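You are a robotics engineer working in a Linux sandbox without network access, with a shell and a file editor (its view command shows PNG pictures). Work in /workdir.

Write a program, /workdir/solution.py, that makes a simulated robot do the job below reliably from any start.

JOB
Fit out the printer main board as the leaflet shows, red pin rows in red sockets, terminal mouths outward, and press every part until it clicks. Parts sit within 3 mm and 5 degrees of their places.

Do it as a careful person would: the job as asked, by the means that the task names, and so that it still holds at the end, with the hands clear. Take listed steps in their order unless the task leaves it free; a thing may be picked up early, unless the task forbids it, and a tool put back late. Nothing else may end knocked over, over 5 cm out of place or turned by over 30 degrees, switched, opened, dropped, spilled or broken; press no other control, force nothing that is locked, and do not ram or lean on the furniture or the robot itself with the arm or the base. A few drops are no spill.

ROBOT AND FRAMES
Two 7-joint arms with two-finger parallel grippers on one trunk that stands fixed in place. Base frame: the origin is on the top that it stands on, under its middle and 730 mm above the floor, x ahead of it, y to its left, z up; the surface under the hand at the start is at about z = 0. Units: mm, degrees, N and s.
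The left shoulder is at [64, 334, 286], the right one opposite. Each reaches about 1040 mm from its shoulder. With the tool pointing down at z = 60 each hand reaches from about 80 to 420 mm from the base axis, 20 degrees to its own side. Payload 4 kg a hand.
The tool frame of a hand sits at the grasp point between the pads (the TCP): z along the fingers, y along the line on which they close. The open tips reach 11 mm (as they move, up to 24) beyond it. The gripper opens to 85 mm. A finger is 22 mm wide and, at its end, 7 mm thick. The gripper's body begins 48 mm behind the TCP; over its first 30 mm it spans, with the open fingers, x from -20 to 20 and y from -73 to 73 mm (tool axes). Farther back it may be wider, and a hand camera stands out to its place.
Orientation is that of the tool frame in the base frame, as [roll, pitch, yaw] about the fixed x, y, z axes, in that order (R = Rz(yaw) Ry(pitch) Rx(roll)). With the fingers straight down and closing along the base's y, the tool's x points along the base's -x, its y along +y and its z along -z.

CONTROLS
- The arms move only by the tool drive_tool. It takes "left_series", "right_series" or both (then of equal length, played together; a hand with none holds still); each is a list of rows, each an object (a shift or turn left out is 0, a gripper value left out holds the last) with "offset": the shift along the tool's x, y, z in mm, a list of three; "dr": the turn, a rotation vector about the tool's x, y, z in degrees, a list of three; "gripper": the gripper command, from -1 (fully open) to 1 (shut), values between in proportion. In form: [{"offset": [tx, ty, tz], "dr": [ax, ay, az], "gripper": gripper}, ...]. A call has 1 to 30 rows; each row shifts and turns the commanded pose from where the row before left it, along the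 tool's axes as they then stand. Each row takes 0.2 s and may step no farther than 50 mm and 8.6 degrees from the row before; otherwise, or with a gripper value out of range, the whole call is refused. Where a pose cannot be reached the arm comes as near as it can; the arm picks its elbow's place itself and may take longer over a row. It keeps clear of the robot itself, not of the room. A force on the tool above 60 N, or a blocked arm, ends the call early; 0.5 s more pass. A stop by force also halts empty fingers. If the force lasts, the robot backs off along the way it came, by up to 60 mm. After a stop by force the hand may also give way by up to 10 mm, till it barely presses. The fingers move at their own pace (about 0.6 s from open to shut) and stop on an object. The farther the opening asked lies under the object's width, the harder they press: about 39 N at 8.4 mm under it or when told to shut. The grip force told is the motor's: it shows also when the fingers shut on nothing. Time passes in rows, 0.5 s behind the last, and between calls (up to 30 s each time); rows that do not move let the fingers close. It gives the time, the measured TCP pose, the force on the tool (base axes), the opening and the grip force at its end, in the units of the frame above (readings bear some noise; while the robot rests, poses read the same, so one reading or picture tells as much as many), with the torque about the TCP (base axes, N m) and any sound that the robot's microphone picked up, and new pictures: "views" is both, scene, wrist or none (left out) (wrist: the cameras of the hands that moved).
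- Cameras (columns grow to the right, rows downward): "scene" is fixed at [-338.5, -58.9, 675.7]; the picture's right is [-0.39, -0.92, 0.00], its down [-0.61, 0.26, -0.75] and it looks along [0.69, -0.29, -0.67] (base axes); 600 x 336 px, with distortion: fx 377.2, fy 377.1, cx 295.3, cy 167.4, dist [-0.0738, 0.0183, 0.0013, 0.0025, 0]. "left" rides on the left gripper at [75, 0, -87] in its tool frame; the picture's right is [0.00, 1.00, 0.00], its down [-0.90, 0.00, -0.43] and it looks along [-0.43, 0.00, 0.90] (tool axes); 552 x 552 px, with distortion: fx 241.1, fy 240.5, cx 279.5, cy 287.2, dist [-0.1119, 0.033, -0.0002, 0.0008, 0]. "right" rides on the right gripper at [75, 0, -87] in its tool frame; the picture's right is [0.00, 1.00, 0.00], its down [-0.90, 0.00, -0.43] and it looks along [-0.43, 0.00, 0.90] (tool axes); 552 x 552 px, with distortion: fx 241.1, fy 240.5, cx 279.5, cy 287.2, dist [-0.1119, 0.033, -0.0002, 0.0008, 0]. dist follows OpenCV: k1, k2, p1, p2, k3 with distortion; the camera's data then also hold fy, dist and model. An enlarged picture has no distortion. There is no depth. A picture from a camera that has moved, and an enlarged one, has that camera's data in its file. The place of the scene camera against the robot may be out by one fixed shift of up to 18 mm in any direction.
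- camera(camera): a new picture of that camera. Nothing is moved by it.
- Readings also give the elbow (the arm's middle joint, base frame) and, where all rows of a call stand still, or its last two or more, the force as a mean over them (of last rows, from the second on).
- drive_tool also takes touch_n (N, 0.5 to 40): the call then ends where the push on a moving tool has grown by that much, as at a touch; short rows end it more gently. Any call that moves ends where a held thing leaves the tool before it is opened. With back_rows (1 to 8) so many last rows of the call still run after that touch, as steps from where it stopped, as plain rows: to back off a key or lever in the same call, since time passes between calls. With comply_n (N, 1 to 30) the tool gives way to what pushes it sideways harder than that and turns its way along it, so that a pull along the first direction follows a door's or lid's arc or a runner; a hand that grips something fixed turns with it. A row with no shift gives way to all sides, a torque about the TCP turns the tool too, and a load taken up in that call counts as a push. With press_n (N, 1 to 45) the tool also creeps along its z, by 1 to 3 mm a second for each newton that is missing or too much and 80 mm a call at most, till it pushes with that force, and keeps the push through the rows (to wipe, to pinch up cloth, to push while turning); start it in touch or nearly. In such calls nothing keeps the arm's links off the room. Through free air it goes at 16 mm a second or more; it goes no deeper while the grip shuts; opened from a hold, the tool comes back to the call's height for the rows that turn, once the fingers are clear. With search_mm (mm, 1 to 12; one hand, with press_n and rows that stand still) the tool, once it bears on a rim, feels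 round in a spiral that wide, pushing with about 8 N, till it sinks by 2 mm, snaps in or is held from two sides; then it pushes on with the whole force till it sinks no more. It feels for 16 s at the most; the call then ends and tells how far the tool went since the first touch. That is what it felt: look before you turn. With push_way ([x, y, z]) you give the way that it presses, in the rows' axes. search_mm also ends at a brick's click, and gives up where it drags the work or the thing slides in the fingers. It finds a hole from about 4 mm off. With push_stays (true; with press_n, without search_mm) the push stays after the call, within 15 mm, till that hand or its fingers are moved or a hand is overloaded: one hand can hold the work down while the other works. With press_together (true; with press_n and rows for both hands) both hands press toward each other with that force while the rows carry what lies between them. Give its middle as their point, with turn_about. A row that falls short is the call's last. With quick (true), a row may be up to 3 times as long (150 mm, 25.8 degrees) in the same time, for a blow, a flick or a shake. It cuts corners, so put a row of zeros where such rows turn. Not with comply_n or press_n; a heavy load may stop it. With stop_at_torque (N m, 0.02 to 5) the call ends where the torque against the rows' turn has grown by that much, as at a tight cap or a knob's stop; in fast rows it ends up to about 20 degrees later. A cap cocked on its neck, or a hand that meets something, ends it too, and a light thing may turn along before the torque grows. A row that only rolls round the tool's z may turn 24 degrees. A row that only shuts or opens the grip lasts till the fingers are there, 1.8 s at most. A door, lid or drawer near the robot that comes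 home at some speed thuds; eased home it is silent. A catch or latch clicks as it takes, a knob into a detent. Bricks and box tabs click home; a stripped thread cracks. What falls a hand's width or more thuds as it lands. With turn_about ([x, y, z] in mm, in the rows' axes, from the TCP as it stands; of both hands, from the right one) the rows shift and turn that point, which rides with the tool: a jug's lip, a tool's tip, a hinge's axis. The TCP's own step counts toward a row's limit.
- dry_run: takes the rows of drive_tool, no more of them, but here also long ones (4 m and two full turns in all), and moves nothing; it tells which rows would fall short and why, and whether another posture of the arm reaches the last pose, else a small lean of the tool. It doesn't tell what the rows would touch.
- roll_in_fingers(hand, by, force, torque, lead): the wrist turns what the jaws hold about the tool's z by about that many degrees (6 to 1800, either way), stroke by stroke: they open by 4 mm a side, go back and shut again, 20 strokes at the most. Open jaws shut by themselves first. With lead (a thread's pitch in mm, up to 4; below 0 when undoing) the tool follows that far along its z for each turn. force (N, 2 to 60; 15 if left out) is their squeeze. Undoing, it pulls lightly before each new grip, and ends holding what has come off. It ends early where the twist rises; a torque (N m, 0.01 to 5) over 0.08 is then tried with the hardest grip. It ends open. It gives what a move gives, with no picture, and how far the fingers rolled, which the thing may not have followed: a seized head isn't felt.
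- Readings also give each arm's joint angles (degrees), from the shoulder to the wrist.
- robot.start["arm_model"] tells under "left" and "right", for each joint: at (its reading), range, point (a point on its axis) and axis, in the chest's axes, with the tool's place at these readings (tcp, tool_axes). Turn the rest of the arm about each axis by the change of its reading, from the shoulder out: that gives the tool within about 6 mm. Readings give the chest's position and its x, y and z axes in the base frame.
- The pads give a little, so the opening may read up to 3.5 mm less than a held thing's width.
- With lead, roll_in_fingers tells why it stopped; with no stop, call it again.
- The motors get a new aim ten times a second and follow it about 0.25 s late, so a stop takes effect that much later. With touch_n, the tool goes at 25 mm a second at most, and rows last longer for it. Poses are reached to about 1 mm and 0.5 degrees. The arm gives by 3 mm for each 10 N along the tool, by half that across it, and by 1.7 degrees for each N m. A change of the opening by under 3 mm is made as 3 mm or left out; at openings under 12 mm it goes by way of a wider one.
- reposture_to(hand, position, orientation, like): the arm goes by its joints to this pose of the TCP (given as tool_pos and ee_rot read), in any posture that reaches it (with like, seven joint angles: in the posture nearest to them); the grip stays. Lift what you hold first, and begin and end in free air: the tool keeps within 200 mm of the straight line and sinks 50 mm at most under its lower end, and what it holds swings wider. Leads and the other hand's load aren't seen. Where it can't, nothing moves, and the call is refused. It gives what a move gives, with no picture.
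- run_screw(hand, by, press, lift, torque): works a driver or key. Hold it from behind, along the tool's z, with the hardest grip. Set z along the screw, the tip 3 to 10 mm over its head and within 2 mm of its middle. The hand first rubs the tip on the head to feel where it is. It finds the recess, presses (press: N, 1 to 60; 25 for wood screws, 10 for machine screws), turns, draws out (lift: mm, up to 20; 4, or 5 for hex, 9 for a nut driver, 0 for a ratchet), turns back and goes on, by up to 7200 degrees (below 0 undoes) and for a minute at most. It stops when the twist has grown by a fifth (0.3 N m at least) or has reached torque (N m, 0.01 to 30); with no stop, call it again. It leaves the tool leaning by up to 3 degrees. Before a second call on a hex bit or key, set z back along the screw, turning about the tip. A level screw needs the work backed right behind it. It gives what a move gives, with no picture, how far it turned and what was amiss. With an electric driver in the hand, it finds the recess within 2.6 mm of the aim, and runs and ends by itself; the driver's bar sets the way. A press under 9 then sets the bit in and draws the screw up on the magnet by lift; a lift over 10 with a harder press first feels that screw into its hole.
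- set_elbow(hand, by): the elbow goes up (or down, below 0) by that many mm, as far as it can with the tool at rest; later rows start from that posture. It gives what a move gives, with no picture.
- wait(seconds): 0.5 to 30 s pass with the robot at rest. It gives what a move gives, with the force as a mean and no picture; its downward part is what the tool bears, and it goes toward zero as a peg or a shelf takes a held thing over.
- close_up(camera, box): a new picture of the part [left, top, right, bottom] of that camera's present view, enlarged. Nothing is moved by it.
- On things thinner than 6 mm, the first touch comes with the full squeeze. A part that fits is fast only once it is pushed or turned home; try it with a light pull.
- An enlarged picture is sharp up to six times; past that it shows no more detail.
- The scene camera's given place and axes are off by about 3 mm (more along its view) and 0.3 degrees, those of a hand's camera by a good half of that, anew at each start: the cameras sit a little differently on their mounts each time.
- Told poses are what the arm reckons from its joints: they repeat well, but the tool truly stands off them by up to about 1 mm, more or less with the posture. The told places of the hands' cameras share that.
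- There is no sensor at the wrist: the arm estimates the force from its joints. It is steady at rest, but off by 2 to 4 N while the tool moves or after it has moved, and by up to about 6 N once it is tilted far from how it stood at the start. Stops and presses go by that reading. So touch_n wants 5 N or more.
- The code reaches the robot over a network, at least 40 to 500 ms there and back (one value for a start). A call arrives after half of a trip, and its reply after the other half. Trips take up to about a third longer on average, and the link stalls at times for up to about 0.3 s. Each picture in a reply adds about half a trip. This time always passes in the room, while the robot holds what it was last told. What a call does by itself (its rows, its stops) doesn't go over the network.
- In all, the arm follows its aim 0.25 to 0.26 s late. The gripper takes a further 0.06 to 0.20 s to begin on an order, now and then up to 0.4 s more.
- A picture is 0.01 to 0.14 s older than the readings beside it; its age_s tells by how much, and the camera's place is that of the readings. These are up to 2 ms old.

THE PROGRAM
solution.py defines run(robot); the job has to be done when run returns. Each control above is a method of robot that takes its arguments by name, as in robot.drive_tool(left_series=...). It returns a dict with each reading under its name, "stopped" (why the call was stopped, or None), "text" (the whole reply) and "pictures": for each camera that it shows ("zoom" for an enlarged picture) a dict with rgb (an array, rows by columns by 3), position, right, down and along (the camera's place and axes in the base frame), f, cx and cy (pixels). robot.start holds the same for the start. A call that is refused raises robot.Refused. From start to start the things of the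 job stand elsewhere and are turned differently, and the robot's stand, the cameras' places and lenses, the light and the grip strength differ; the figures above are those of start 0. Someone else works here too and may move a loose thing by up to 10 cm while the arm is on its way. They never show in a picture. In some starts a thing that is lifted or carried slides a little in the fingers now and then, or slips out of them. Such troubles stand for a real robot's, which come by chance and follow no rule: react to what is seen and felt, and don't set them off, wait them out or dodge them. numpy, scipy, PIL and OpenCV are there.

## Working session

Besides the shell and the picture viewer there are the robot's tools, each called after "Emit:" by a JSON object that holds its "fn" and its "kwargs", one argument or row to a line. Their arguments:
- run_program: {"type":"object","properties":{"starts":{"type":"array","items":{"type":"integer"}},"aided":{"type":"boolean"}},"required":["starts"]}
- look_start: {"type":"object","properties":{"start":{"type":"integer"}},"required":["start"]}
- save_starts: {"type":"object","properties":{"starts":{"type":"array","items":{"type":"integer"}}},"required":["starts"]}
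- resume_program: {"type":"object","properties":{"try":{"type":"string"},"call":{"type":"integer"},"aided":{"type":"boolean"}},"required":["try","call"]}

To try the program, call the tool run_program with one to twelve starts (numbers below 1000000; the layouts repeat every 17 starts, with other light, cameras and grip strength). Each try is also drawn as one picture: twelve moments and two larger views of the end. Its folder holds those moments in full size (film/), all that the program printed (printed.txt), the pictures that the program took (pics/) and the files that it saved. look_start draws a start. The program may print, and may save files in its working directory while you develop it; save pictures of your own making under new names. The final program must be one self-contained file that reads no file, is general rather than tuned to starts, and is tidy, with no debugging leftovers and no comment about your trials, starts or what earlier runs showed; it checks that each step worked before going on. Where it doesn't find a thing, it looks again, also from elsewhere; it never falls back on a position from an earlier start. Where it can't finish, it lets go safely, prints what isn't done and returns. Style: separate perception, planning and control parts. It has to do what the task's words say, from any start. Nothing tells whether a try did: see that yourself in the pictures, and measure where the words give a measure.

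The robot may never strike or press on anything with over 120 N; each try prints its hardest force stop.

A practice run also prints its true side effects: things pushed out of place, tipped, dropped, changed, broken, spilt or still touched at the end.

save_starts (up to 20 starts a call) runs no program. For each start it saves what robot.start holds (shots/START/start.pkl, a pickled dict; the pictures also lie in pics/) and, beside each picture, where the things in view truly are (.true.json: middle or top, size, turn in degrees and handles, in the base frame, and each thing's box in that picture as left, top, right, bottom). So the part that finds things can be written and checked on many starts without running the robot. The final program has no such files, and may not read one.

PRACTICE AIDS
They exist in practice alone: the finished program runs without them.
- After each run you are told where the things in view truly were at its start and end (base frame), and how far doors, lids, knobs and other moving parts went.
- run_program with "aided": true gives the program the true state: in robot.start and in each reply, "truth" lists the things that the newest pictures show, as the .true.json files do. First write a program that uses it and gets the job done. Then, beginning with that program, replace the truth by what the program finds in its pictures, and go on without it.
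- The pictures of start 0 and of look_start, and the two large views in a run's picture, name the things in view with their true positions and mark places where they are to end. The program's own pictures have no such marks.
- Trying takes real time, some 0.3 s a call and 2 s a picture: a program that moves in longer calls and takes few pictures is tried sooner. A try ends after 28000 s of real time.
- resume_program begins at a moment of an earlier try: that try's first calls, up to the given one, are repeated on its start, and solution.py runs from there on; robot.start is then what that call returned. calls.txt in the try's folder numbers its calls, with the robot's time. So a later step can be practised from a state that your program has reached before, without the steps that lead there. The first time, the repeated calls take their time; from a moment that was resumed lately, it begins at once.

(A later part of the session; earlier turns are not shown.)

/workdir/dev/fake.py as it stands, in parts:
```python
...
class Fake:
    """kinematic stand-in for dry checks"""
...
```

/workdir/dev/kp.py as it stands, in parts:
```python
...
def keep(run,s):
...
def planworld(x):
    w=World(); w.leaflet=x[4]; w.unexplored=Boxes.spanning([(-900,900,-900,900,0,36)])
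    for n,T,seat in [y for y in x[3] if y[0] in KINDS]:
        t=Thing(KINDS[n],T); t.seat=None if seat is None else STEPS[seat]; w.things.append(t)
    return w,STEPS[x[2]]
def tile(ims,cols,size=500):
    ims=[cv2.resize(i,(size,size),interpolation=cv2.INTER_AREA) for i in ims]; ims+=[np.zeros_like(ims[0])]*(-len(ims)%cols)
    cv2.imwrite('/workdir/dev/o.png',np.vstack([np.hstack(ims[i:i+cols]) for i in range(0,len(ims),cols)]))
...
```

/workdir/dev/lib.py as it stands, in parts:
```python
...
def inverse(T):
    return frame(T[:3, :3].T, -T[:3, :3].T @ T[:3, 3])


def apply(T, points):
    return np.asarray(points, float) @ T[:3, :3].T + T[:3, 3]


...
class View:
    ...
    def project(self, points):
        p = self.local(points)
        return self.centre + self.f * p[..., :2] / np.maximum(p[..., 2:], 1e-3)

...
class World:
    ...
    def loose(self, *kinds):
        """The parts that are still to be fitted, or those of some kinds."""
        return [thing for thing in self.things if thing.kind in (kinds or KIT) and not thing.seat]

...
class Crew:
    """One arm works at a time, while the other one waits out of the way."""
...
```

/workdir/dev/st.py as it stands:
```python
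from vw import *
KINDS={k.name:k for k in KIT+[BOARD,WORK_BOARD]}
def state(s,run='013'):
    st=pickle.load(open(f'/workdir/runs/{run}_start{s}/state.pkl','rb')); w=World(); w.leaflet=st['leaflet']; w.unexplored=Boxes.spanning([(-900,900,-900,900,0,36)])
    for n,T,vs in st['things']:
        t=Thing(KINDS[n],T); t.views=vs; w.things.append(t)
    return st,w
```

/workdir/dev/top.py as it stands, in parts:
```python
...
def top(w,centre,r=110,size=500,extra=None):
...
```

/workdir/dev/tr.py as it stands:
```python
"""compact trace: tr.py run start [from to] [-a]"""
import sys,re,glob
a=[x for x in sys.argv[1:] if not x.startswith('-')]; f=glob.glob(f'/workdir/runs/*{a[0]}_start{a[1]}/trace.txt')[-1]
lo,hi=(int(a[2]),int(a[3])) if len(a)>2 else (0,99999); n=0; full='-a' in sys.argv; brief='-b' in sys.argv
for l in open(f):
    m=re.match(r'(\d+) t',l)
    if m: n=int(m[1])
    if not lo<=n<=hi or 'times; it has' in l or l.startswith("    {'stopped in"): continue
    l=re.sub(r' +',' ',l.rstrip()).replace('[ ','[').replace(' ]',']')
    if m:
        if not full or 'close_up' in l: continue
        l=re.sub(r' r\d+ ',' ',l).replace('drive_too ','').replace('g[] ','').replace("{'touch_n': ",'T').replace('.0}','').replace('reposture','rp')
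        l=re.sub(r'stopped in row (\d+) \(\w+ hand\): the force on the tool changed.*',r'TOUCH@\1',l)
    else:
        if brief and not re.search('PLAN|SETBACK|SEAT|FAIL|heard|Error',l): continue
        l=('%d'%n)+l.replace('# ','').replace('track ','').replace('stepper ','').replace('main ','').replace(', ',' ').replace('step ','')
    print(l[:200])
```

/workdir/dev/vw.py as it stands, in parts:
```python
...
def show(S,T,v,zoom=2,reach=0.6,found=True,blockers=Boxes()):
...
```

View /workdir/runs/023_start17/film.png

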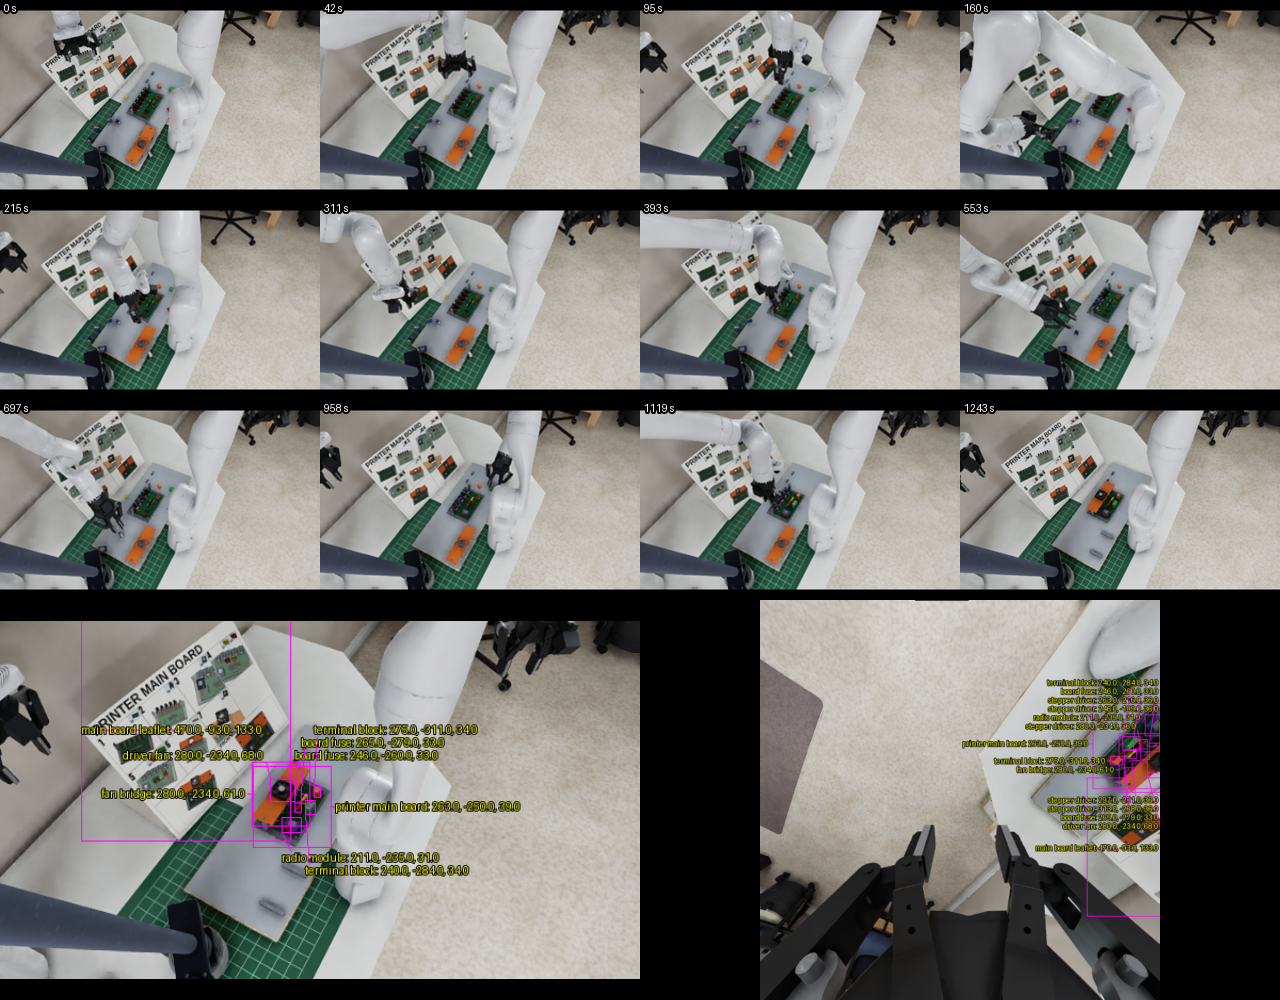

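```bash
cd /workdir; ls runs/023_start17 runs/023_start17/film; ls runs/023_start17/pics | tail -3; python3 dev/tr.py 023 32 -b | grep -v "heard" | cut -c1-170 | sed -n 18,60p
```

```text
runs/023_start17:
calls.txt
film
film.png
keep.pkl
pics
printed.txt
solution.py
texts.txt
trace.txt

runs/023_start17/film:
00_0s.png
01_42s.png
02_95s.png
03_160s.png
04_215s.png
05_311s.png
06_393s.png
07_553s.png
08_697s.png
09_958s.png
10_1119s.png
11_1243s.png
569_zoom.png
579_zoom.json
579_zoom.png
351 SEAT radio module True
351 PLAN red fuse red fuse t87 l DRAG 8mm 30deg w0 s92 32>32 [443 117] c74.5 [444. 123. 2.] 4s
356 red fuse m 0.00 s 0.00 FAIL [0.0 0.0 0.0] [0.0 0.0 0.0] err [0.17 -0.92 0.17] tilt 87/87 pre [0.17 -0.92 0.17] tilt 87/87
356 SETBACK the red fuse is not where it was
362 PLAN red fuse red fuse t87 l DRAG 8mm 30deg w0 s92 32>32 [443 116] c78.0 [444. 123. 2.] 2s
364 red fuse m 0.00 s 0.00 FAIL [0.0 0.0 0.0] [0.0 0.0 0.0] err [-0.08 -1.54 0.17] tilt 87/87 pre [-0.08 -1.54 0.17] tilt 87/87
364 SETBACK the red fuse is not where it was
373 PLAN red fuse red fuse t87 l DRAG 5mm 30deg w0 s92 32>32 [453 115] c81.4 [444. 123. 2.] 2s
378 red fuse m 0.00 s 0.00 FAIL [0.0 0.0 0.0] [0.0 0.0 0.0] err [-0.17 -1.27 0.17] tilt 87/87 pre [-0.17 -1.27 0.17] tilt 87/87
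378 SETBACK the red fuse is not where it was
387 PLAN red fuse red fuse t87 l DRAG 8mm 30deg w0 s92 32>32 [443 116] c86.1 [444. 123. 2.] 3s
394 red fuse m 0.00 s 0.00 FAIL [0.0 0.0 0.0] [0.0 0.0 0.0] err [-0.28 -1.23 0.17] tilt 87/87 pre [-0.28 -1.23 0.17] tilt 87/87
394 SETBACK the red fuse is not where it was
404 PLAN red fuse red fuse t87 l DRAG 5mm 30deg w0 s92 32>32 [453 116] c89.4 [444. 123. 2.] 2s
409 red fuse m 0.00 s 0.00 FAIL [0.0 0.0 0.0] [0.0 0.0 0.0] err [-0.23 -1.07 0.17] tilt 87/87 pre [-0.23 -1.07 0.17] tilt 87/87
409 SETBACK the red fuse is not where it was
419 PLAN red fuse red fuse t87 l DRAG 8mm 30deg w0 s92 32>32 [443 117] c94.2 [445. 123. 2.] 2s
425 red fuse m 0.00 s 0.00 FAIL [0.0 0.0 0.0] [0.0 0.0 0.0] err [0.32 -1.47 0.17] tilt 87/87 pre [0.32 -1.47 0.17] tilt 87/87
425 SETBACK the red fuse is not where it was
435 PLAN red fuse red fuse t87 l DRAG 5mm 30deg w0 s92 32>32 [453 116] c97.4 [444. 123. 2.] 2s
442 red fuse m 0.00 s 0.00 FAIL [0.0 0.0 0.0] [0.0 0.0 0.0] err [-0.09 -1.26 0.17] tilt 87/87 pre [-0.09 -1.26 0.17] tilt 87/87
442 SETBACK the red fuse is not where it was
454 PLAN red fuse red fuse t87 l DRAG 5mm 30deg w0 s92 32>32 [453 116] c101.3 [444. 123. 2.] 2s
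461 red fuse m 0.00 s 0.00 FAIL [0.0 0.0 0.0] [0.0 0.0 0.0] err [0.01 -1.17 0.17] tilt 87/87 pre [0.01 -1.17 0.17] tilt 87/87
461 SETBACK the red fuse is not where it was
461 SEAT red fuse False
471 PLAN yellow fuse yellow fuse t87 r w19 s23 64>-22 board c12.6 [522. -5. 14.] 2s
497 SEAT yellow fuse True
497 PLAN green terminal green terminal t90 l w24 s90 -0>-0 [181 69] c19.0 [382. 99. 18.] 3s
515 PLAN green terminal green terminal t90 l w24 s45 -45>45 [220 39] c9.8 [180. 79. 18.] 3s
531 PLAN green terminal green terminal t0 l w24 s0 0>0 board c2.3 [219. 42. 23.] 0s
551 SEAT green terminal True
564 PLAN orange terminal orange terminal t90 r w14 s128 37>38 [536 -51] c20.3 [400. -177. 6.] 3s
581 PLAN orange terminal orange terminal t90 r w14 s45 -45>45 [420 -81] c10.8 [540. -61. 18.] 3s
597 PLAN orange terminal orange terminal t0 l w13 s0 0>-1 board c2.4 [420. -81. 23.] 0s
619 SEAT orange terminal True
619 PLAN fan bridge fan bridge t0 l w48 s0 0>0 board c2.6 [185. -71. 26.] 1s
642 SEAT fan bridge True
642 PLAN fan fan t0 r w40 s8 7>8 ridge c4.2 [539. -144. 7.] 3s
665 SEAT fan True
```

```bash
cd /workdir/dev; python3 - <<'E'
from kp import *
K=keep('023',32); ims=[]
for x in K:
    if x[0] in (356,378) and x[1]=='track':
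        kind=KINDS[x[2]]; v=x[4]; im=show(kind.shape,x[3],v,1); ims.append(im); print(v.project(apply(x[3],kind.shape.middle)),v.opening,apply(inverse(v.tool),apply(x[3],kind.shape.middle)))
    if x[0]==362 and x[1]=='rec':
        kind=KINDS[x[2]]; ims+=[show(kind.shape,x[-3],v,1) for v in x[4]]
tile(ims[:4],4,400)
E
cat ../src/50_grips.py ../src/10_robot.py
```

```text
[275.21 270.4 ] 0.0 [-39.62   4.93  69.41]
[278.58 274.31] 0.0 [-39.74   5.36  68.72]


# ======================================================================
# Planning: grips
# ======================================================================

SIDE_GAP = 3.0          # between each pad and the part, on the way in and out
TIPS = (0, 6, 12)       # degrees by which a part may be left to drop onto its side


class Grip:
    """A part's pose in the tool frame, with the opening in the grip and on the way in."""

    def __init__(self, hold, width, opening, square):
        self.hold, self.tool, self.width, self.opening = hold, inverse(hold), width, opening
        self.square = square        # whether the pads lie flat on two of the part's sides

    def hand(self, picking):
        """The room that the hand takes as it closes on the part, or as it lets go of it."""
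        return hand_boxes(self.width, self.opening if picking else self.width + 2 * SIDE_GAP)

    def squeezed(self, hold, middle):
        """The pose in the tool frame that a part takes as the pads close on it: square with them, and midway between."""
        R = aligning(hold[:3, :3] @ self.hold[1, :3], Y) @ hold[:3, :3]
        return frame(R, np.where(Y, apply(self.hold, middle), apply(hold, middle)) - R @ middle)


class Grips:
    """Many ways in which the pads can take a kind of part.

    Each has a cost that grows as the pads hold less surely, the tool's slant from the part's axis, and a family of
    grips that differ from it only by a shift.
    """

    def __init__(self, kind, rows, square):
        rows = [(frame(turn(Z, roll)) @ holds, *rest) for holds, *rest in rows for roll in (0, 180)]
        self.holds, self.widths, self.openings, self.costs, self.slants = map(np.concatenate, zip(*rows))
        self.families = np.repeat(np.arange(len(rows)), [len(row[0]) for row in rows])
        self.kind, self.square, self.tools, self.every = kind, square, np.linalg.inv(self.holds), np.arange(len(self.holds))

    def __getitem__(self, i):
        return Grip(self.holds[i], self.widths[i], self.openings[i], self.square)

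    def by_width(self, which):
        """Masks that split some grips into groups of one width, each with one of its grips."""
        sizes = self.widths[which] + 1j * self.openings[which]
        return [(sizes == size, self[which[i]]) for size, i in zip(*np.unique(sizes, return_index=True))]

    def heights(self, which, ups):
        """For some grips and upward ways in the part's frame, how far above the part's origin each box of the hand is."""
        result = np.zeros((len(which), len(hand_boxes(0))))
        for some, grip in self.by_width(which):
            holds, boxes = self.holds[which[some]], grip.hand(False)
            up = (holds[:, :3, :3] @ np.broadcast_to(ups, (len(which), 3))[some, :, None])[..., 0]
            result[some] = up @ boxes.middle.T - np.abs(up) @ boxes.half.T - np.sum(up * holds[:, :3, 3], axis=1)[:, None]
        return result

    def on_sides(self):
        """For each side that the part may lie on in the open: each grip's cost of taking it, and of setting it down.

        It may be set down a little tipped, which spares the hand some lean; its upward way then comes third.
        """
        corners, ahead, result = self.kind.solid.corners(), self.tools[:, :3, 2], []
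        for rest in self.kind.rests:
            away = unit(ahead - np.outer(ahead @ rest, rest))
            ups, costs = np.array([unit(rest - np.tan(np.radians(tip)) * away) for tip in TIPS]), []
            for tip, up in zip(TIPS, ups):
                room = self.heights(self.every, up) - (up @ corners.T).min(axis=1)[:, None]
                room[:, :2] -= 1
                costs.append(crowding_cost(np.minimum(room, 6)) + lean_cost(-np.sum(ahead * up, axis=1)) + (tip / 10) ** 2)
            result.append((costs[0], np.min(costs, axis=0), ups[np.argmin(costs, axis=0), self.every]))
        return result

    def crowding(self, which, pose, obstacles, picking, way=Z):
        """For some grips on the part at a pose, a cost for the hand's nearness to things on its way in or out."""
        costs = np.zeros(len(which))
        near = obstacles[obstacles.distances(pose[:3, 3])[0] < 330]
        for group, grip in self.by_width(which):
            boxes = grip.hand(picking)
            for height in (0, 12, 30):
                some = np.nonzero(group & np.isfinite(costs))[0]
                room = boxes.at(moved(pose, height * way) @ self.tools[which[some]]).clearances(near, 6)
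                costs[some] = np.maximum(costs[some], crowding_cost(room.reshape(len(some), len(boxes))))
        return costs

    def best_of_families(self, which, costs, count):
        """The places in a selection of grips of the few cheapest ones in each family, the cheapest first."""
        order = np.lexsort((costs, self.families[which]))
        families = self.families[which[order]]
        order = order[(np.arange(len(order)) - np.searchsorted(families, families) < count) & np.isfinite(costs[order])]
        return order[np.argsort(costs[order])]


def lean_cost(uprightness):
    """A cost for the tool's lean, from its cosine."""
    return (np.degrees(np.arccos(np.clip(uprightness, -1, 1))) / 58) ** 6


def crowding_cost(room):
    """From the room that each box of a hand has (pads first), a cost, which is endless if they would touch."""
    pads, rest = room[:, :2].min(axis=1), room[:, 2:].min(axis=1)
    return np.where((pads > 0.3) & (rest > 1.5), 0.8 / np.maximum(pads + 0.5, 0.1) + 2.5 / np.maximum(rest, 0.1), np.inf)


def from_side(kind, closing, angle):
    """The grips that close along one of the part's axes and come from one direction."""
    across, corners, cell = np.cross(closing, Z), kind.solid.corners(), max(0.5, kind.shape.radius / 80)
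    a, z = np.meshgrid(*(np.arange((corners @ way).min() + cell / 2, (corners @ way).max(), cell) for way in (across, Z)))
    cells = a.reshape(-1, 1) * across + z.reshape(-1, 1) * Z
    thickness, firm = (np.max((boxes.distances(cells) == 0) * 2 * (boxes.half @ closing), axis=1)
                       for boxes in (kind.solid, kind.body))
    ahead = turn(closing, angle) @ -Z
    side = np.cross(closing, ahead)
    s, t = cells @ side, cells @ ahead
    first, last = t[thickness > 0].min(), t[thickness > 0].max()
    middles, tips = np.arange(-26, 27, 2.0), np.arange(first + 2, min(last + 2, first + 26), 1.0)

    def under_pad(weights, margin):
        return (weights * (np.abs(s - middles[:, None]) < PAD_HALF_WIDTH + margin)) @ (t[:, None] < tips + margin)

    width, patch, deep, lever = np.zeros((4, len(middles), len(tips)))
    for level in np.unique(thickness[thickness > 0]):
        met, face = under_pad(1.0 * (thickness == level), 1.7) > 0, 1.0 * (firm > level - 0.5)
        count = under_pad(face, -1)
        width[met], patch[met], deep[met] = level, count[met] * cell ** 2, under_pad(face, -3)[met] * cell ** 2
        lever[met] = (under_pad(face * (cells @ across), -1) / np.maximum(count, 1))[met]
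    i, j = np.nonzero((patch > 5) & (width < FULL_OPENING - 10))
    holds = np.tile(frame(np.stack([side, closing, ahead])), (len(i), 1, 1))
    holds[:, 0, 3], holds[:, 2, 3] = -middles[i], tip_reach(width[i, j]) - tips[j]
    centring = (middles[i] - kind.shape.middle @ side) / PAD_HALF_WIDTH
    costs = 45 / (patch + deep)[i, j] + (lever[i, j] / 5) ** 2 + 0.5 * centring ** 2
    return holds, width[i, j], np.full(len(i), thickness.max() + 2 * SIDE_GAP), costs, np.full(len(i), abs(angle))


@functools.cache
def grips_of(kind):
    """The grips that lie flat on two sides of a kind of part."""
    return Grips(kind, [from_side(kind, closing, angle) for closing in (X, Y) for angle in np.arange(-172.5, 181, 7.5)], True)


def rough_grips(part):
    """Grips from all around on a part as it lies, also over its edges, which do to get it out of a corner."""
    kind, up, rows = part.kind, part.pose[2, :3], []
    level = kind.shape.boxes.at(part.pose).corners()[:, 2].min()
    points, flat = kind.shape.skin[0], min(np.eye(3), key=lambda axis: abs(axis @ up))
    start = np.degrees(np.arctan2(*(part.pose[:3, :3] @ flat)[1::-1]))
    for yaw, tilt, lean in itertools.product(range(0, 180, 15), (0, -12, 12, -24, 24), range(-60, 61, 12)):
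        R = turn(Z, start + yaw) @ turn(X, 180 + tilt) @ turn(Y, lean)
        p = (apply(part.pose, points) - part.middle) @ R
        spread = np.abs(p[:, 1]).max() + SIDE_GAP + PAD_THICKNESS
        deepest = (part.middle[2] - level - 1 - spread * abs(R[2, 1]) - PAD_HALF_WIDTH * abs(R[2, 0])) / -R[2, 2]
        found = []
        for aside, less, gap in itertools.product((0, -6, 6), (0, 4), (SIDE_GAP, SIDE_GAP / 2)):
            tip = min(deepest + aside * R[2, 0] / -R[2, 2], p[:, 2].max(), p[:, 2].min() + 24) - less
            under = p[(np.abs(p[:, 0] - aside) < PAD_HALF_WIDTH - 1) & (p[:, 2] < tip - 0.7)]
            if len(under) < len(p) / 3:
                continue
            low, high = under[:, 1].min(), under[:, 1].max()
            ends = under[under[:, 1] > high - 0.8], under[under[:, 1] < low + 0.8]
            if min((end @ R[2]).max() for end in ends) + part.middle[2] < level + 2.8:
                continue        # a pad would ride up over so low an edge
            skew, middle = np.degrees(np.arccos(unit(ends[0].mean(axis=0) - ends[1].mean(axis=0))[1])), (low + high) / 2
            width = 2 * np.ceil(np.abs(p[:, 1] - middle).max())
            tool = frame(R, part.middle + R @ (aside, middle, tip - tip_reach(width)))
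            cost = (skew / 18) ** 2 + len(p) / len(under) + (tilt / 15) ** 2 + 3 / gap + (min(yaw % 90, -yaw % 90) / 25) ** 2
            if skew < 35 and width + 2 * gap < FULL_OPENING:
                found.append((inverse(tool) @ part.pose, width, width + 2 * gap, cost, 90))
        if found:
            rows.append([np.array(column) for column in zip(*found)])
    return Grips(kind, rows, False) if rows else None


@functools.cache
def seat_grips(seat, pose_index):
    """The grips whose pads stay clear of the bare carrier when a part is in a seat, and their costs."""
    grips, pose = grips_of(seat.kind), seat.poses[pose_index]
    which = np.nonzero(grips.slants <= seat.slant)[0]
    solid = seat.carrier.solid.grown(0.8) + Boxes.spanning([(-200, 200, -200, 200, -20, 0)])
    room = np.full((len(which), 3), 6.0)
    for some, grip in grips.by_width(which):
        room[some, :2] = grip.hand(False)[:2].at(pose @ grips.tools[which[some]]).clearances(solid, 6).reshape(-1, 2)
    costs = crowding_cost(room) + (grips.slants[which] / 16) ** 2 + 0.5 * (grips.slants[which] > 0)
    return which[np.isfinite(costs)], costs[np.isfinite(costs)]
# ======================================================================
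# What is known beforehand: the robot and its cell
# ======================================================================

HANDS = ("left", "right")
FULL_OPENING = 85.0
PAD_HALF_WIDTH, PAD_LENGTH, PAD_THICKNESS = 11.0, 37.5, 7.5
CAMERA_MOUNT = frame(np.array([[0, 1, 0], [-0.9026, 0, -0.4305], [-0.4305, 0, 0.9026]]).T, (75, 0, -87.4))
BENCH = frame(turn(Z, -45))        # x runs along the wall behind the bench, y toward it
WALL_CLEAR_TO = 415.0              # the whiteboard's tray stands out to here
LEAFLET_CLEAR_AT = 295.0           # open fingers pass over the leaflet's top here
SURVEY_HEIGHT = 335.0              # the hands are well above anything on the bench here
PARKED = {"left": frame(pointing_down(225), (250, 150, 350)), "right": frame(pointing_down(170), (230, -670, 340))}


def on_bench(u, v, z):
    return apply(BENCH, np.stack(np.broadcast_arrays(u, v, z), axis=-1))


def tip_reach(opening):
    """How far the finger tips lie beyond the TCP; the fingers swing on an arc."""
    return np.sqrt(57.15 ** 2 - (opening / 2 - 4.9) ** 2) - 32.5


def both_sides(spans):
    return spans + [(x0, x1, -y0, -y1, z0, z1) for x0, x1, y0, y1, z0, z1 in spans]


def pad_boxes(narrow, wide=None):
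    """The space the pads sweep between two openings, in the tool frame."""
    wide = narrow if wide is None else wide
    tip = max(tip_reach(narrow), tip_reach(wide))
    return Boxes.spanning(both_sides([(-PAD_HALF_WIDTH, PAD_HALF_WIDTH, narrow / 2, wide / 2 + PAD_THICKNESS,
                                       tip_reach(wide) - PAD_LENGTH, tip)]))


def finger_boxes(narrow, wide=None):
    wide = narrow if wide is None else wide
    tip, inner, outer = tip_reach(narrow), narrow / 2, wide / 2
    return pad_boxes(narrow, wide) + Boxes.spanning(both_sides([
        (-7.5, 7.5, inner + 7, outer + 13.5, tip - 40, tip - 6.5),
        (-14.5, 14.5, inner, outer + 20, tip - 62, tip_reach(wide) - 36),
        (-14.5, 14.5, inner, outer + 33, tip - 62, tip_reach(wide) - 43)]))


HAND_BODY = Boxes.spanning([
    (-20, 20, -56, 56, -75, -37), (-20, 20, -73, 73, -100, -50),
    (-38, 38, -27, 27, -260, -98), (-27, 27, -38, 38, -260, -98),
    (-56, -30, -14, 14, -123, -81), (63, 100, -15, 15, -118, -80),
    (30, 80, -46, 46, -172, -105)]).grown(4)
HAND_BALLS = np.array([(0, 0, -235, 45), (20, 0, -160, 68), (0, 0, -85, 75), (82, 0, -98, 28), (0, 0, -15, 50)], float)


def hand_boxes(narrow, wide=None):
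    return finger_boxes(narrow, wide) + HAND_BODY


def cell_boxes():
    """The wall, the shelf on it with its brace, the next bench and the trunk."""
    wall = Boxes.spanning([(-1500, 1500, WALL_CLEAR_TO, 900, -100, 1500), (-1500, -295, 80, 900, 735, 1500),
                           (-1500, -335, 140, 900, 600, 735), (-1500, -335, -320, 900, -100, 350)]).at(BENCH)
    pole = Boxes.spanning([(-24, 24, -24, 24, 0, 660), (-70, 90, -90, 90, 620, 800)])
    trunk = (Boxes.column(0, 0, 50, 0, 80) + Boxes.spanning([(-100, 80, -32, 32, 76, 112)])
             + pole.at(frame(turn(Y, -14), (0, 0, 100))))
    return wall + trunk.grown(5)
```

```bash
cd /workdir; python3 dev/tr.py 023 28 -b | grep -v "heard" | cut -c1-150 | sed -n 1,70p
```

```text
111 PLAN driver driver t104 l w20 s68 -37>62 [458 -79] c16.0 [181. -7. 19.] 3s
134 PLAN driver driver t0 l w13 s8 7>8 board c3.2 [457. -79. 23.] 0s
158 SEAT driver True
158 PLAN driver driver t107 l w15 s98 -10>-10 [182 31] c23.2 [76. 127. 9.] 2s
175 PLAN driver driver t107 l w15 s60 -47>54 [179 20] c14.0 [179. 23. 21.] 2s
193 PLAN driver driver t0 l w13 s0 0>-0 board c2.4 [178. 19. 23.] 0s
214 SEAT driver True
214 PLAN driver driver t104 l w20 s105 1>1 [169 44] c23.8 [154. 92. 19.] 2s
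229 PLAN driver driver t104 l w20 s68 -37>62 [179 2] c15.2 [181. 40. 19.] 2s
248 PLAN driver driver t0 l w13 s0 0>0 board c2.5 [177. 8. 23.] 0s
269 SEAT driver True
269 PLAN driver driver t104 l w20 s60 44>-48 [178 -1] c17.1 [116. 77. 19.] 2s
289 PLAN driver driver t0 l w13 s0 0>-0 board c2.5 [178. -1. 23.] 0s
312 SEAT driver True
320 PLAN driver driver t104 l w20 s68 -37>62 [120 81] c14.4 [159. 50. 19.] 2s
336 PLAN driver driver t0 l w13 s0 0>-0 board c2.8 [121. 81. 23.] 0s
345 SETBACK the driver did not come up with the fingers
348 SETBACK the driver did not come up with the fingers
354 PLAN driver driver t0 l w13 s0 0>0 board c2.9 [121. 81. 23.] 0s
374 SEAT driver True
374 PLAN radio module radio module t0 l w34 s8 -8>-8 board c4.8 [314. -81. 19.] 1s
396 SEAT radio module True
396 PLAN red fuse red fuse t87 l w19 s98 11>5 [223 -8] c29.0 [325. -37. 14.] 2s
405 SETBACK a move of the left arm ended early: stopped (left hand): the held thing left the tool
408 SETBACK a move of the left arm ended early: stopped (left hand): the held thing left the tool
414 PLAN red fuse red fuse t87 l w19 s98 11>5 [223 -8] c28.8 [309. -29. 14.] 1s
430 PLAN red fuse red fuse t87 l w19 s23 64>-23 board c16.9 [219. 1. 14.] 0s
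454 SEAT red fuse True
454 PLAN yellow fuse yellow fuse t87 l DRAG 25mm 0deg w0 s85 -12>-12 [423 -153] c66.6 [416. -125. 2.] 6s
465 PLAN yellow fuse yellow fuse t87 l DRAG 12mm 0deg w0 s85 -12>-12 [417 -146] c66.3 [418. -149. 2.] 6s
473 PLAN yellow fuse yellow fuse t87 l DRAG 3mm 20deg w0 s89 -20>-20 [420 -145] c67.6 [409. -143. 2.] 18s
484 PLAN yellow fuse yellow fuse t87 l DRAG 3mm 20deg w0 s82 -32>-32 [417 -148] c67.6 [410. -145. 2.] 14s
496 PLAN yellow fuse yellow fuse t87 l DRAG 3mm 20deg w0 s89 -20>-20 [420 -145] c67.6 [409. -143. 2.] 16s
506 PLAN yellow fuse yellow fuse t87 l DRAG 2mm 20deg w0 s80 -32>-32 [417 -152] c67.6 [413. -147. 2.] 16s
517 PLAN yellow fuse yellow fuse t87 l DRAG 4mm 20deg w0 s74 -32>-32 [418 -153] c67.7 [410. -146. 2.] 16s
524 SETBACK the yellow fuse did not come along with the finger tips
524 PLAN yellow fuse yellow fuse t87 l DRAG 4mm 20deg w0 s74 -32>-32 [418 -153] c71.7 [410. -146. 2.] 18s
532 PLAN yellow fuse yellow fuse t87 l DRAG 3mm 20deg w0 s75 -20>-20 [416 -152] c70.9 [411. -146. 2.] 10s
542 SETBACK the yellow fuse did not come along with the finger tips
542 PLAN yellow fuse yellow fuse t87 l DRAG 3mm 20deg w0 s75 -20>-20 [416 -151] c74.8 [411. -145. 2.] 11s
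550 PLAN yellow fuse yellow fuse t87 l DRAG 12mm 0deg w0 s79 -12>-12 [410 -143] c74.1 [412. -145. 2.] 6s
560 PLAN yellow fuse yellow fuse t87 l DRAG 12mm 0deg w0 s79 -12>-12 [422 -147] c74.1 [405. -136. 2.] 6s
568 PLAN yellow fuse yellow fuse t87 l DRAG 4mm 20deg w0 s70 -20>-20 [412 -147] c74.7 [413. -139. 2.] 12s
578 PLAN yellow fuse yellow fuse t87 l DRAG 12mm 0deg w0 s77 -12>-12 [422 -139] c74.1 [410. -138. 2.] 6s
589 PLAN yellow fuse yellow fuse t87 l DRAG 12mm 0deg w0 s77 -12>-12 [411 -145] c73.9 [419. -132. 2.] 4s
597 PLAN yellow fuse yellow fuse t87 l DRAG 12mm 0deg w0 s77 -12>-12 [413 -155] c74.2 [411. -134. 2.] 6s
605 SEAT yellow fuse False
605 PLAN green terminal green terminal t90 l w24 s90 0>-0 [429 -60] c18.6 [399. -79. 18.] 3s
620 PLAN green terminal green terminal t90 l w24 s53 -37>47 [418 -59] c10.2 [419. -60. 18.] 3s
636 PLAN green terminal green terminal t0 l w24 s0 -0>0 board c2.6 [421. -60. 23.] 0s
656 SEAT green terminal True
656 PLAN orange terminal orange terminal t90 r w14 s45 45>-45 [419 -59] c9.9 [442. 27. 18.] 3s
671 SETBACK there is no room to put the orange terminal as it is held
679 SETBACK there is no room to put the orange terminal as it is held
686 PLAN orange terminal orange terminal t90 r w14 s45 -45>45 [439 -59] c10.1 [443. 28. 18.] 2s
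704 PLAN orange terminal orange terminal t0 l w13 s0 -0>-0 board c2.6 [440. -59. 23.] 0s
727 SEAT orange terminal True
727 PLAN fan bridge fan bridge t0 l w48 s0 0>-0 board c2.6 [185. -70. 26.] 1s
751 SEAT fan bridge True
751 PLAN fan fan t0 l w40 s15 -15>-15 ridge c4.5 [475. -146. 7.] 3s
774 SEAT fan True
```

```bash
cd /workdir/dev; cat top.py; cat t34.py; python3 tr.py 023 28 454 475 -a | cut -c1-170
```

```text
from t_plan import *
def top(w,centre,r=110,size=500,extra=None):
    im=np.full((size,size,3),235,np.uint8); k=size/2/r
    def px(p): q=apply(inverse(BENCH),p); return np.stack([(q[...,0]-centre[0])*k+size/2,size/2-(q[...,1]-centre[1])*k],-1)
    def draw(B,col,fill=True):
        for i in range(len(B)):
            h=cv2.convexHull(px(B[i:i+1].corners()).astype(np.float32)).astype(np.int32)
            cv2.fillPoly(im,[h],col) if fill else cv2.polylines(im,[h],True,col,1)
    draw(w.the(WORK_BOARD).solid[:1],(200,200,200)); draw(w.the(WORK_BOARD).solid[1:],(120,120,120)); draw(w.leaflet[:1],(255,200,200),False)
    low=w.leaflet[:1].corners(); low=low[low[:,2]<60]; cv2.polylines(im,[cv2.convexHull(px(low).astype(np.float32)).astype(np.int32)],True,(255,0,0),1)
    C={RED:(0,0,220),YELLOW:(0,210,230),LIME:(60,200,60),GREEN:(40,100,20),ORANGE:(0,120,255),BLUE:(255,100,0),NAVY:(120,30,0),BLACK:(20,20,20),GREY:(130,130,130),WHITE:(255,255,255),GOLD:(0,170,200)}
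    for t in w.things:
        if t.kind is WORK_BOARD: continue
        B=t.kind.shape.boxes.at(t.pose)
        for i in np.argsort([B[i:i+1].corners()[:,2].max() for i in range(len(B))]): draw(B[i:i+1],C[t.kind.shape.colours[i]])
    if extra is not None: draw(extra,(200,0,200),False)
    for g in range(-300,900,50):
        cv2.putText(im,str(g),(int((g-centre[0])*k+size/2),size-4),0,0.4,(0,0,0)); cv2.putText(im,str(g),(2,int(size/2-(g-centre[1])*k)),0,0.4,(0,0,0))
    return im
if __name__=='__main__':
    ims=[]
    for s,kind,i in ((2,YELLOW_FUSE,0),(11,YELLOW_FUSE,0),(11,RED_FUSE,0),(15,RED_FUSE,0),(9,DRIVER,None),(4,RED_FUSE,0)):
        w=world(s); p=w.all(kind)[i] if i is not None else max(w.all(kind),key=lambda t:apply(inverse(BENCH),t.middle)[1])
        im=top(w,apply(inverse(BENCH),p.middle),90,460); cv2.putText(im,'%s %s z%.0f'%(s,kind.name,p.middle[2]),(40,16),0,0.6,(0,0,0),2); ims.append(im)
    cv2.imwrite('/workdir/dev/o.png',np.vstack([np.hstack(ims[:3]),np.hstack(ims[3:])]))
from t_plan import *
for s in map(int,sys.argv[1:]):
    w=world(s); c=Crew(Fake(s),w)
    for seat in STEPS[:6]:
        for p in w.loose(seat.kind)[:1]: w.note_home(seat,p,seat.poses[0])
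    for seat in STEPS[6:8]:
        out=[]
        for k in range(5):
            t=Planner(c,seat).next_transfer()
            if not t: out.append('NONE'); break
            g=grips_of(seat.kind); tip=apply(t.grip.tool,[(x,0,tip_reach(t.grip.width)) for x in (-11,11)])[:,1:]
            out.append(desc(t)+(' tip %s'%tip.round(1).tolist() if t.seat else ''))
            if t.seat: w.note_home(seat,t.part,seat.poses[0]); break
            t.part.pose=w.settled(t.part.kind,laid_flat(t.part.kind,t.goal))
        print(s,seat.kind.name,' | '.join(out),flush=True)
454 board m 0.81 s 0.55 [0.23 0.01 -0.02] [-0.0 0.0 -0.0] err [0.08 -0.71 0.26] tilt 0/0 pre [0.26 -0.89 0.28] tilt 0/0
454 red fuse m 0.98 s 0.83 [0.21 0.41 0.16] [2.7 -0.2 0.0] err [-0.46 -0.68 0.74] tilt 3/1 pre [-0.55 -0.53 0.59] tilt 0/1
454 SEAT red fuse True
454 PLAN yellow fuse yellow fuse t87 l DRAG 25mm 0deg w0 s85 -12>-12 [423 -153] c66.6 [416. -125. 2.] 6s
455 t981.4 l 1 rows [0 0 0] g[1.0] -> p[284. -201.3 88.5] F[-2.2 1. 0.5] gap 0.0
456 t985.4 rp l -> p[286.1 -304. 128.2] F[-0.9 0.5 0.1] gap 0.0
457 t989.5 rp l -> p[352.3 -323.2 128.5] F[-1.9 -0.9 0.3] gap 0.0
458 t992.3 rp l -> p[199.7 -380.1 81.2] F[-2. -1.3 1.2] gap 0.0
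459 yellow fuse m 0.94 s 0.77 [0.41 0.23 -0.24] [1.8 0.1 0.3] err [-0.94 -0.91 0.1] tilt 88/87 pre [-0.64 -0.53 0.17] tilt 87/87
460 t993.2 l 1 rows [-0.12 -0.63 0.26] T9 -> p[199.3 -379.9 81.8] F[-1.8 -1.7 0.3] gap 0.0
461 t996.0 l 11 rows [9.54 -1.31 42.93] T9 -> p[199.3 -379.4 36.6] F[0.6 -1. 0.8] gap 0.0
462 t998.9 l 12 rows [2.6 -0.36 11.71] T6 -> p[200. -380.9 31.5] F[-1.1 -0.4 2.2] gap 0.0 TOUCH@12
463 t1001.5 l 10 rows [-23.86 5. 5.28] {'press_n': 7.0, 'push_way': [0.20791169081775931, -1.224646799147353e-16, 0.9781476007338056]} -> p[182.7 -397.2 31.2] F[0.1 0.1 6
464 t1003.5 l 7 rows [-10.4 0. -48.92] -> p[181.7 -396.8 77.4] F[-1.7 0.5 -0.1] gap 0.0
465 yellow fuse m 0.96 s 0.79 [-1.47 0.36 -3.21] [1.9 -0.3 0.2] err [-0.19 -1.02 0.03] tilt 88/87 pre [-2.79 1.4 0.17] tilt 87/87
465 PLAN yellow fuse yellow fuse t87 l DRAG 12mm 0deg w0 s85 -12>-12 [417 -146] c66.3 [418. -149. 2.] 6s
466 t1010.6 rp l -> p[184. -398. 81.6] F[-1.5 -0.7 0.3] gap 0.0
467 yellow fuse m 0.96 s 0.80 [-0.12 0.2 -0.2] [1.7 -0.0 0.2] err [-0. -1.16 0.08] tilt 88/87 pre [-0.19 -1.02 0.17] tilt 87/87
468 t1011.6 l 1 rows [0.38 -0.69 0.13] T9 -> p[183.4 -397.8 81.6] F[-2.8 -0.2 0.4] gap 0.0
469 t1014.6 l 11 rows [9.49 -1.27 42.95] T9 -> p[183.8 -397.6 37.1] F[-0.4 0.1 0.7] gap 0.0
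470 t1017.6 l 12 rows [2.59 -0.35 11.71] T6 -> p[184.1 -398.7 31.6] F[-1.7 -0.6 1.8] gap 0.0 TOUCH@12
471 t1019.2 l 5 rows [3.65 -10.64 -0.98] {'press_n': 7.0, 'push_way': [0.20791169081775931, -1.224646799147353e-16, 0.9781476007338056]} -> p[182.7 -389.4 31.] F[0.4 -0.6
472 t1021.2 l 7 rows [-10.38 0. -48.85] -> p[182. -387.4 76.] F[-1.1 -0.7 0.4] gap 0.0
473 yellow fuse m 0.96 s 0.77 [0.4 0.27 -1.51] [1.7 0.0 0.2] err [-0.09 -0.75 0.07] tilt 88/87 pre [-0.28 0.8 0.17] tilt 87/87
473 PLAN yellow fuse yellow fuse t87 l DRAG 3mm 20deg w0 s89 -20>-20 [420 -145] c67.6 [409. -143. 2.] 18s
474 t1048.4 rp l -> p[229.5 -246.7 198.8] F[-1.1 -1.8 0.2] gap 0.0
475 t1053.7 rp l -> p[160. -263.6 286.] F[-0.9 -0.3 -0.4] gap 0.0
```

```bash
cd /workdir/dev; export OMP_NUM_THREADS=1; cat > t43.py <<'E'
from top import *
from kp import keep,planworld
ims=[]
for s,ns in ((28,(454,465,473,597)),(32,(351,)),(18,())):
    K=keep('023',s)
    for n in ns:
        x=[x for x in K if x[0]==n and x[1]=='plan'][0]; w,seat=planworld(x); p=w.loose(seat.kind)[0]
        im=top(w,apply(inverse(BENCH),p.middle),130,460,Crew(Fake(s%17),w).arms['right'].reach.base); cv2.putText(im,'%s %s'%(s,n),(40,16),0,0.6,(0,0,0),2); ims.append(im)
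ims+=[ims[0]*0]*(-len(ims)%3)
cv2.imwrite('/workdir/dev/o.png',np.vstack([np.hstack(ims[i:i+3]) for i in range(0,len(ims),3)]))
E
python3 t43.py
```

```text
(no output)
```

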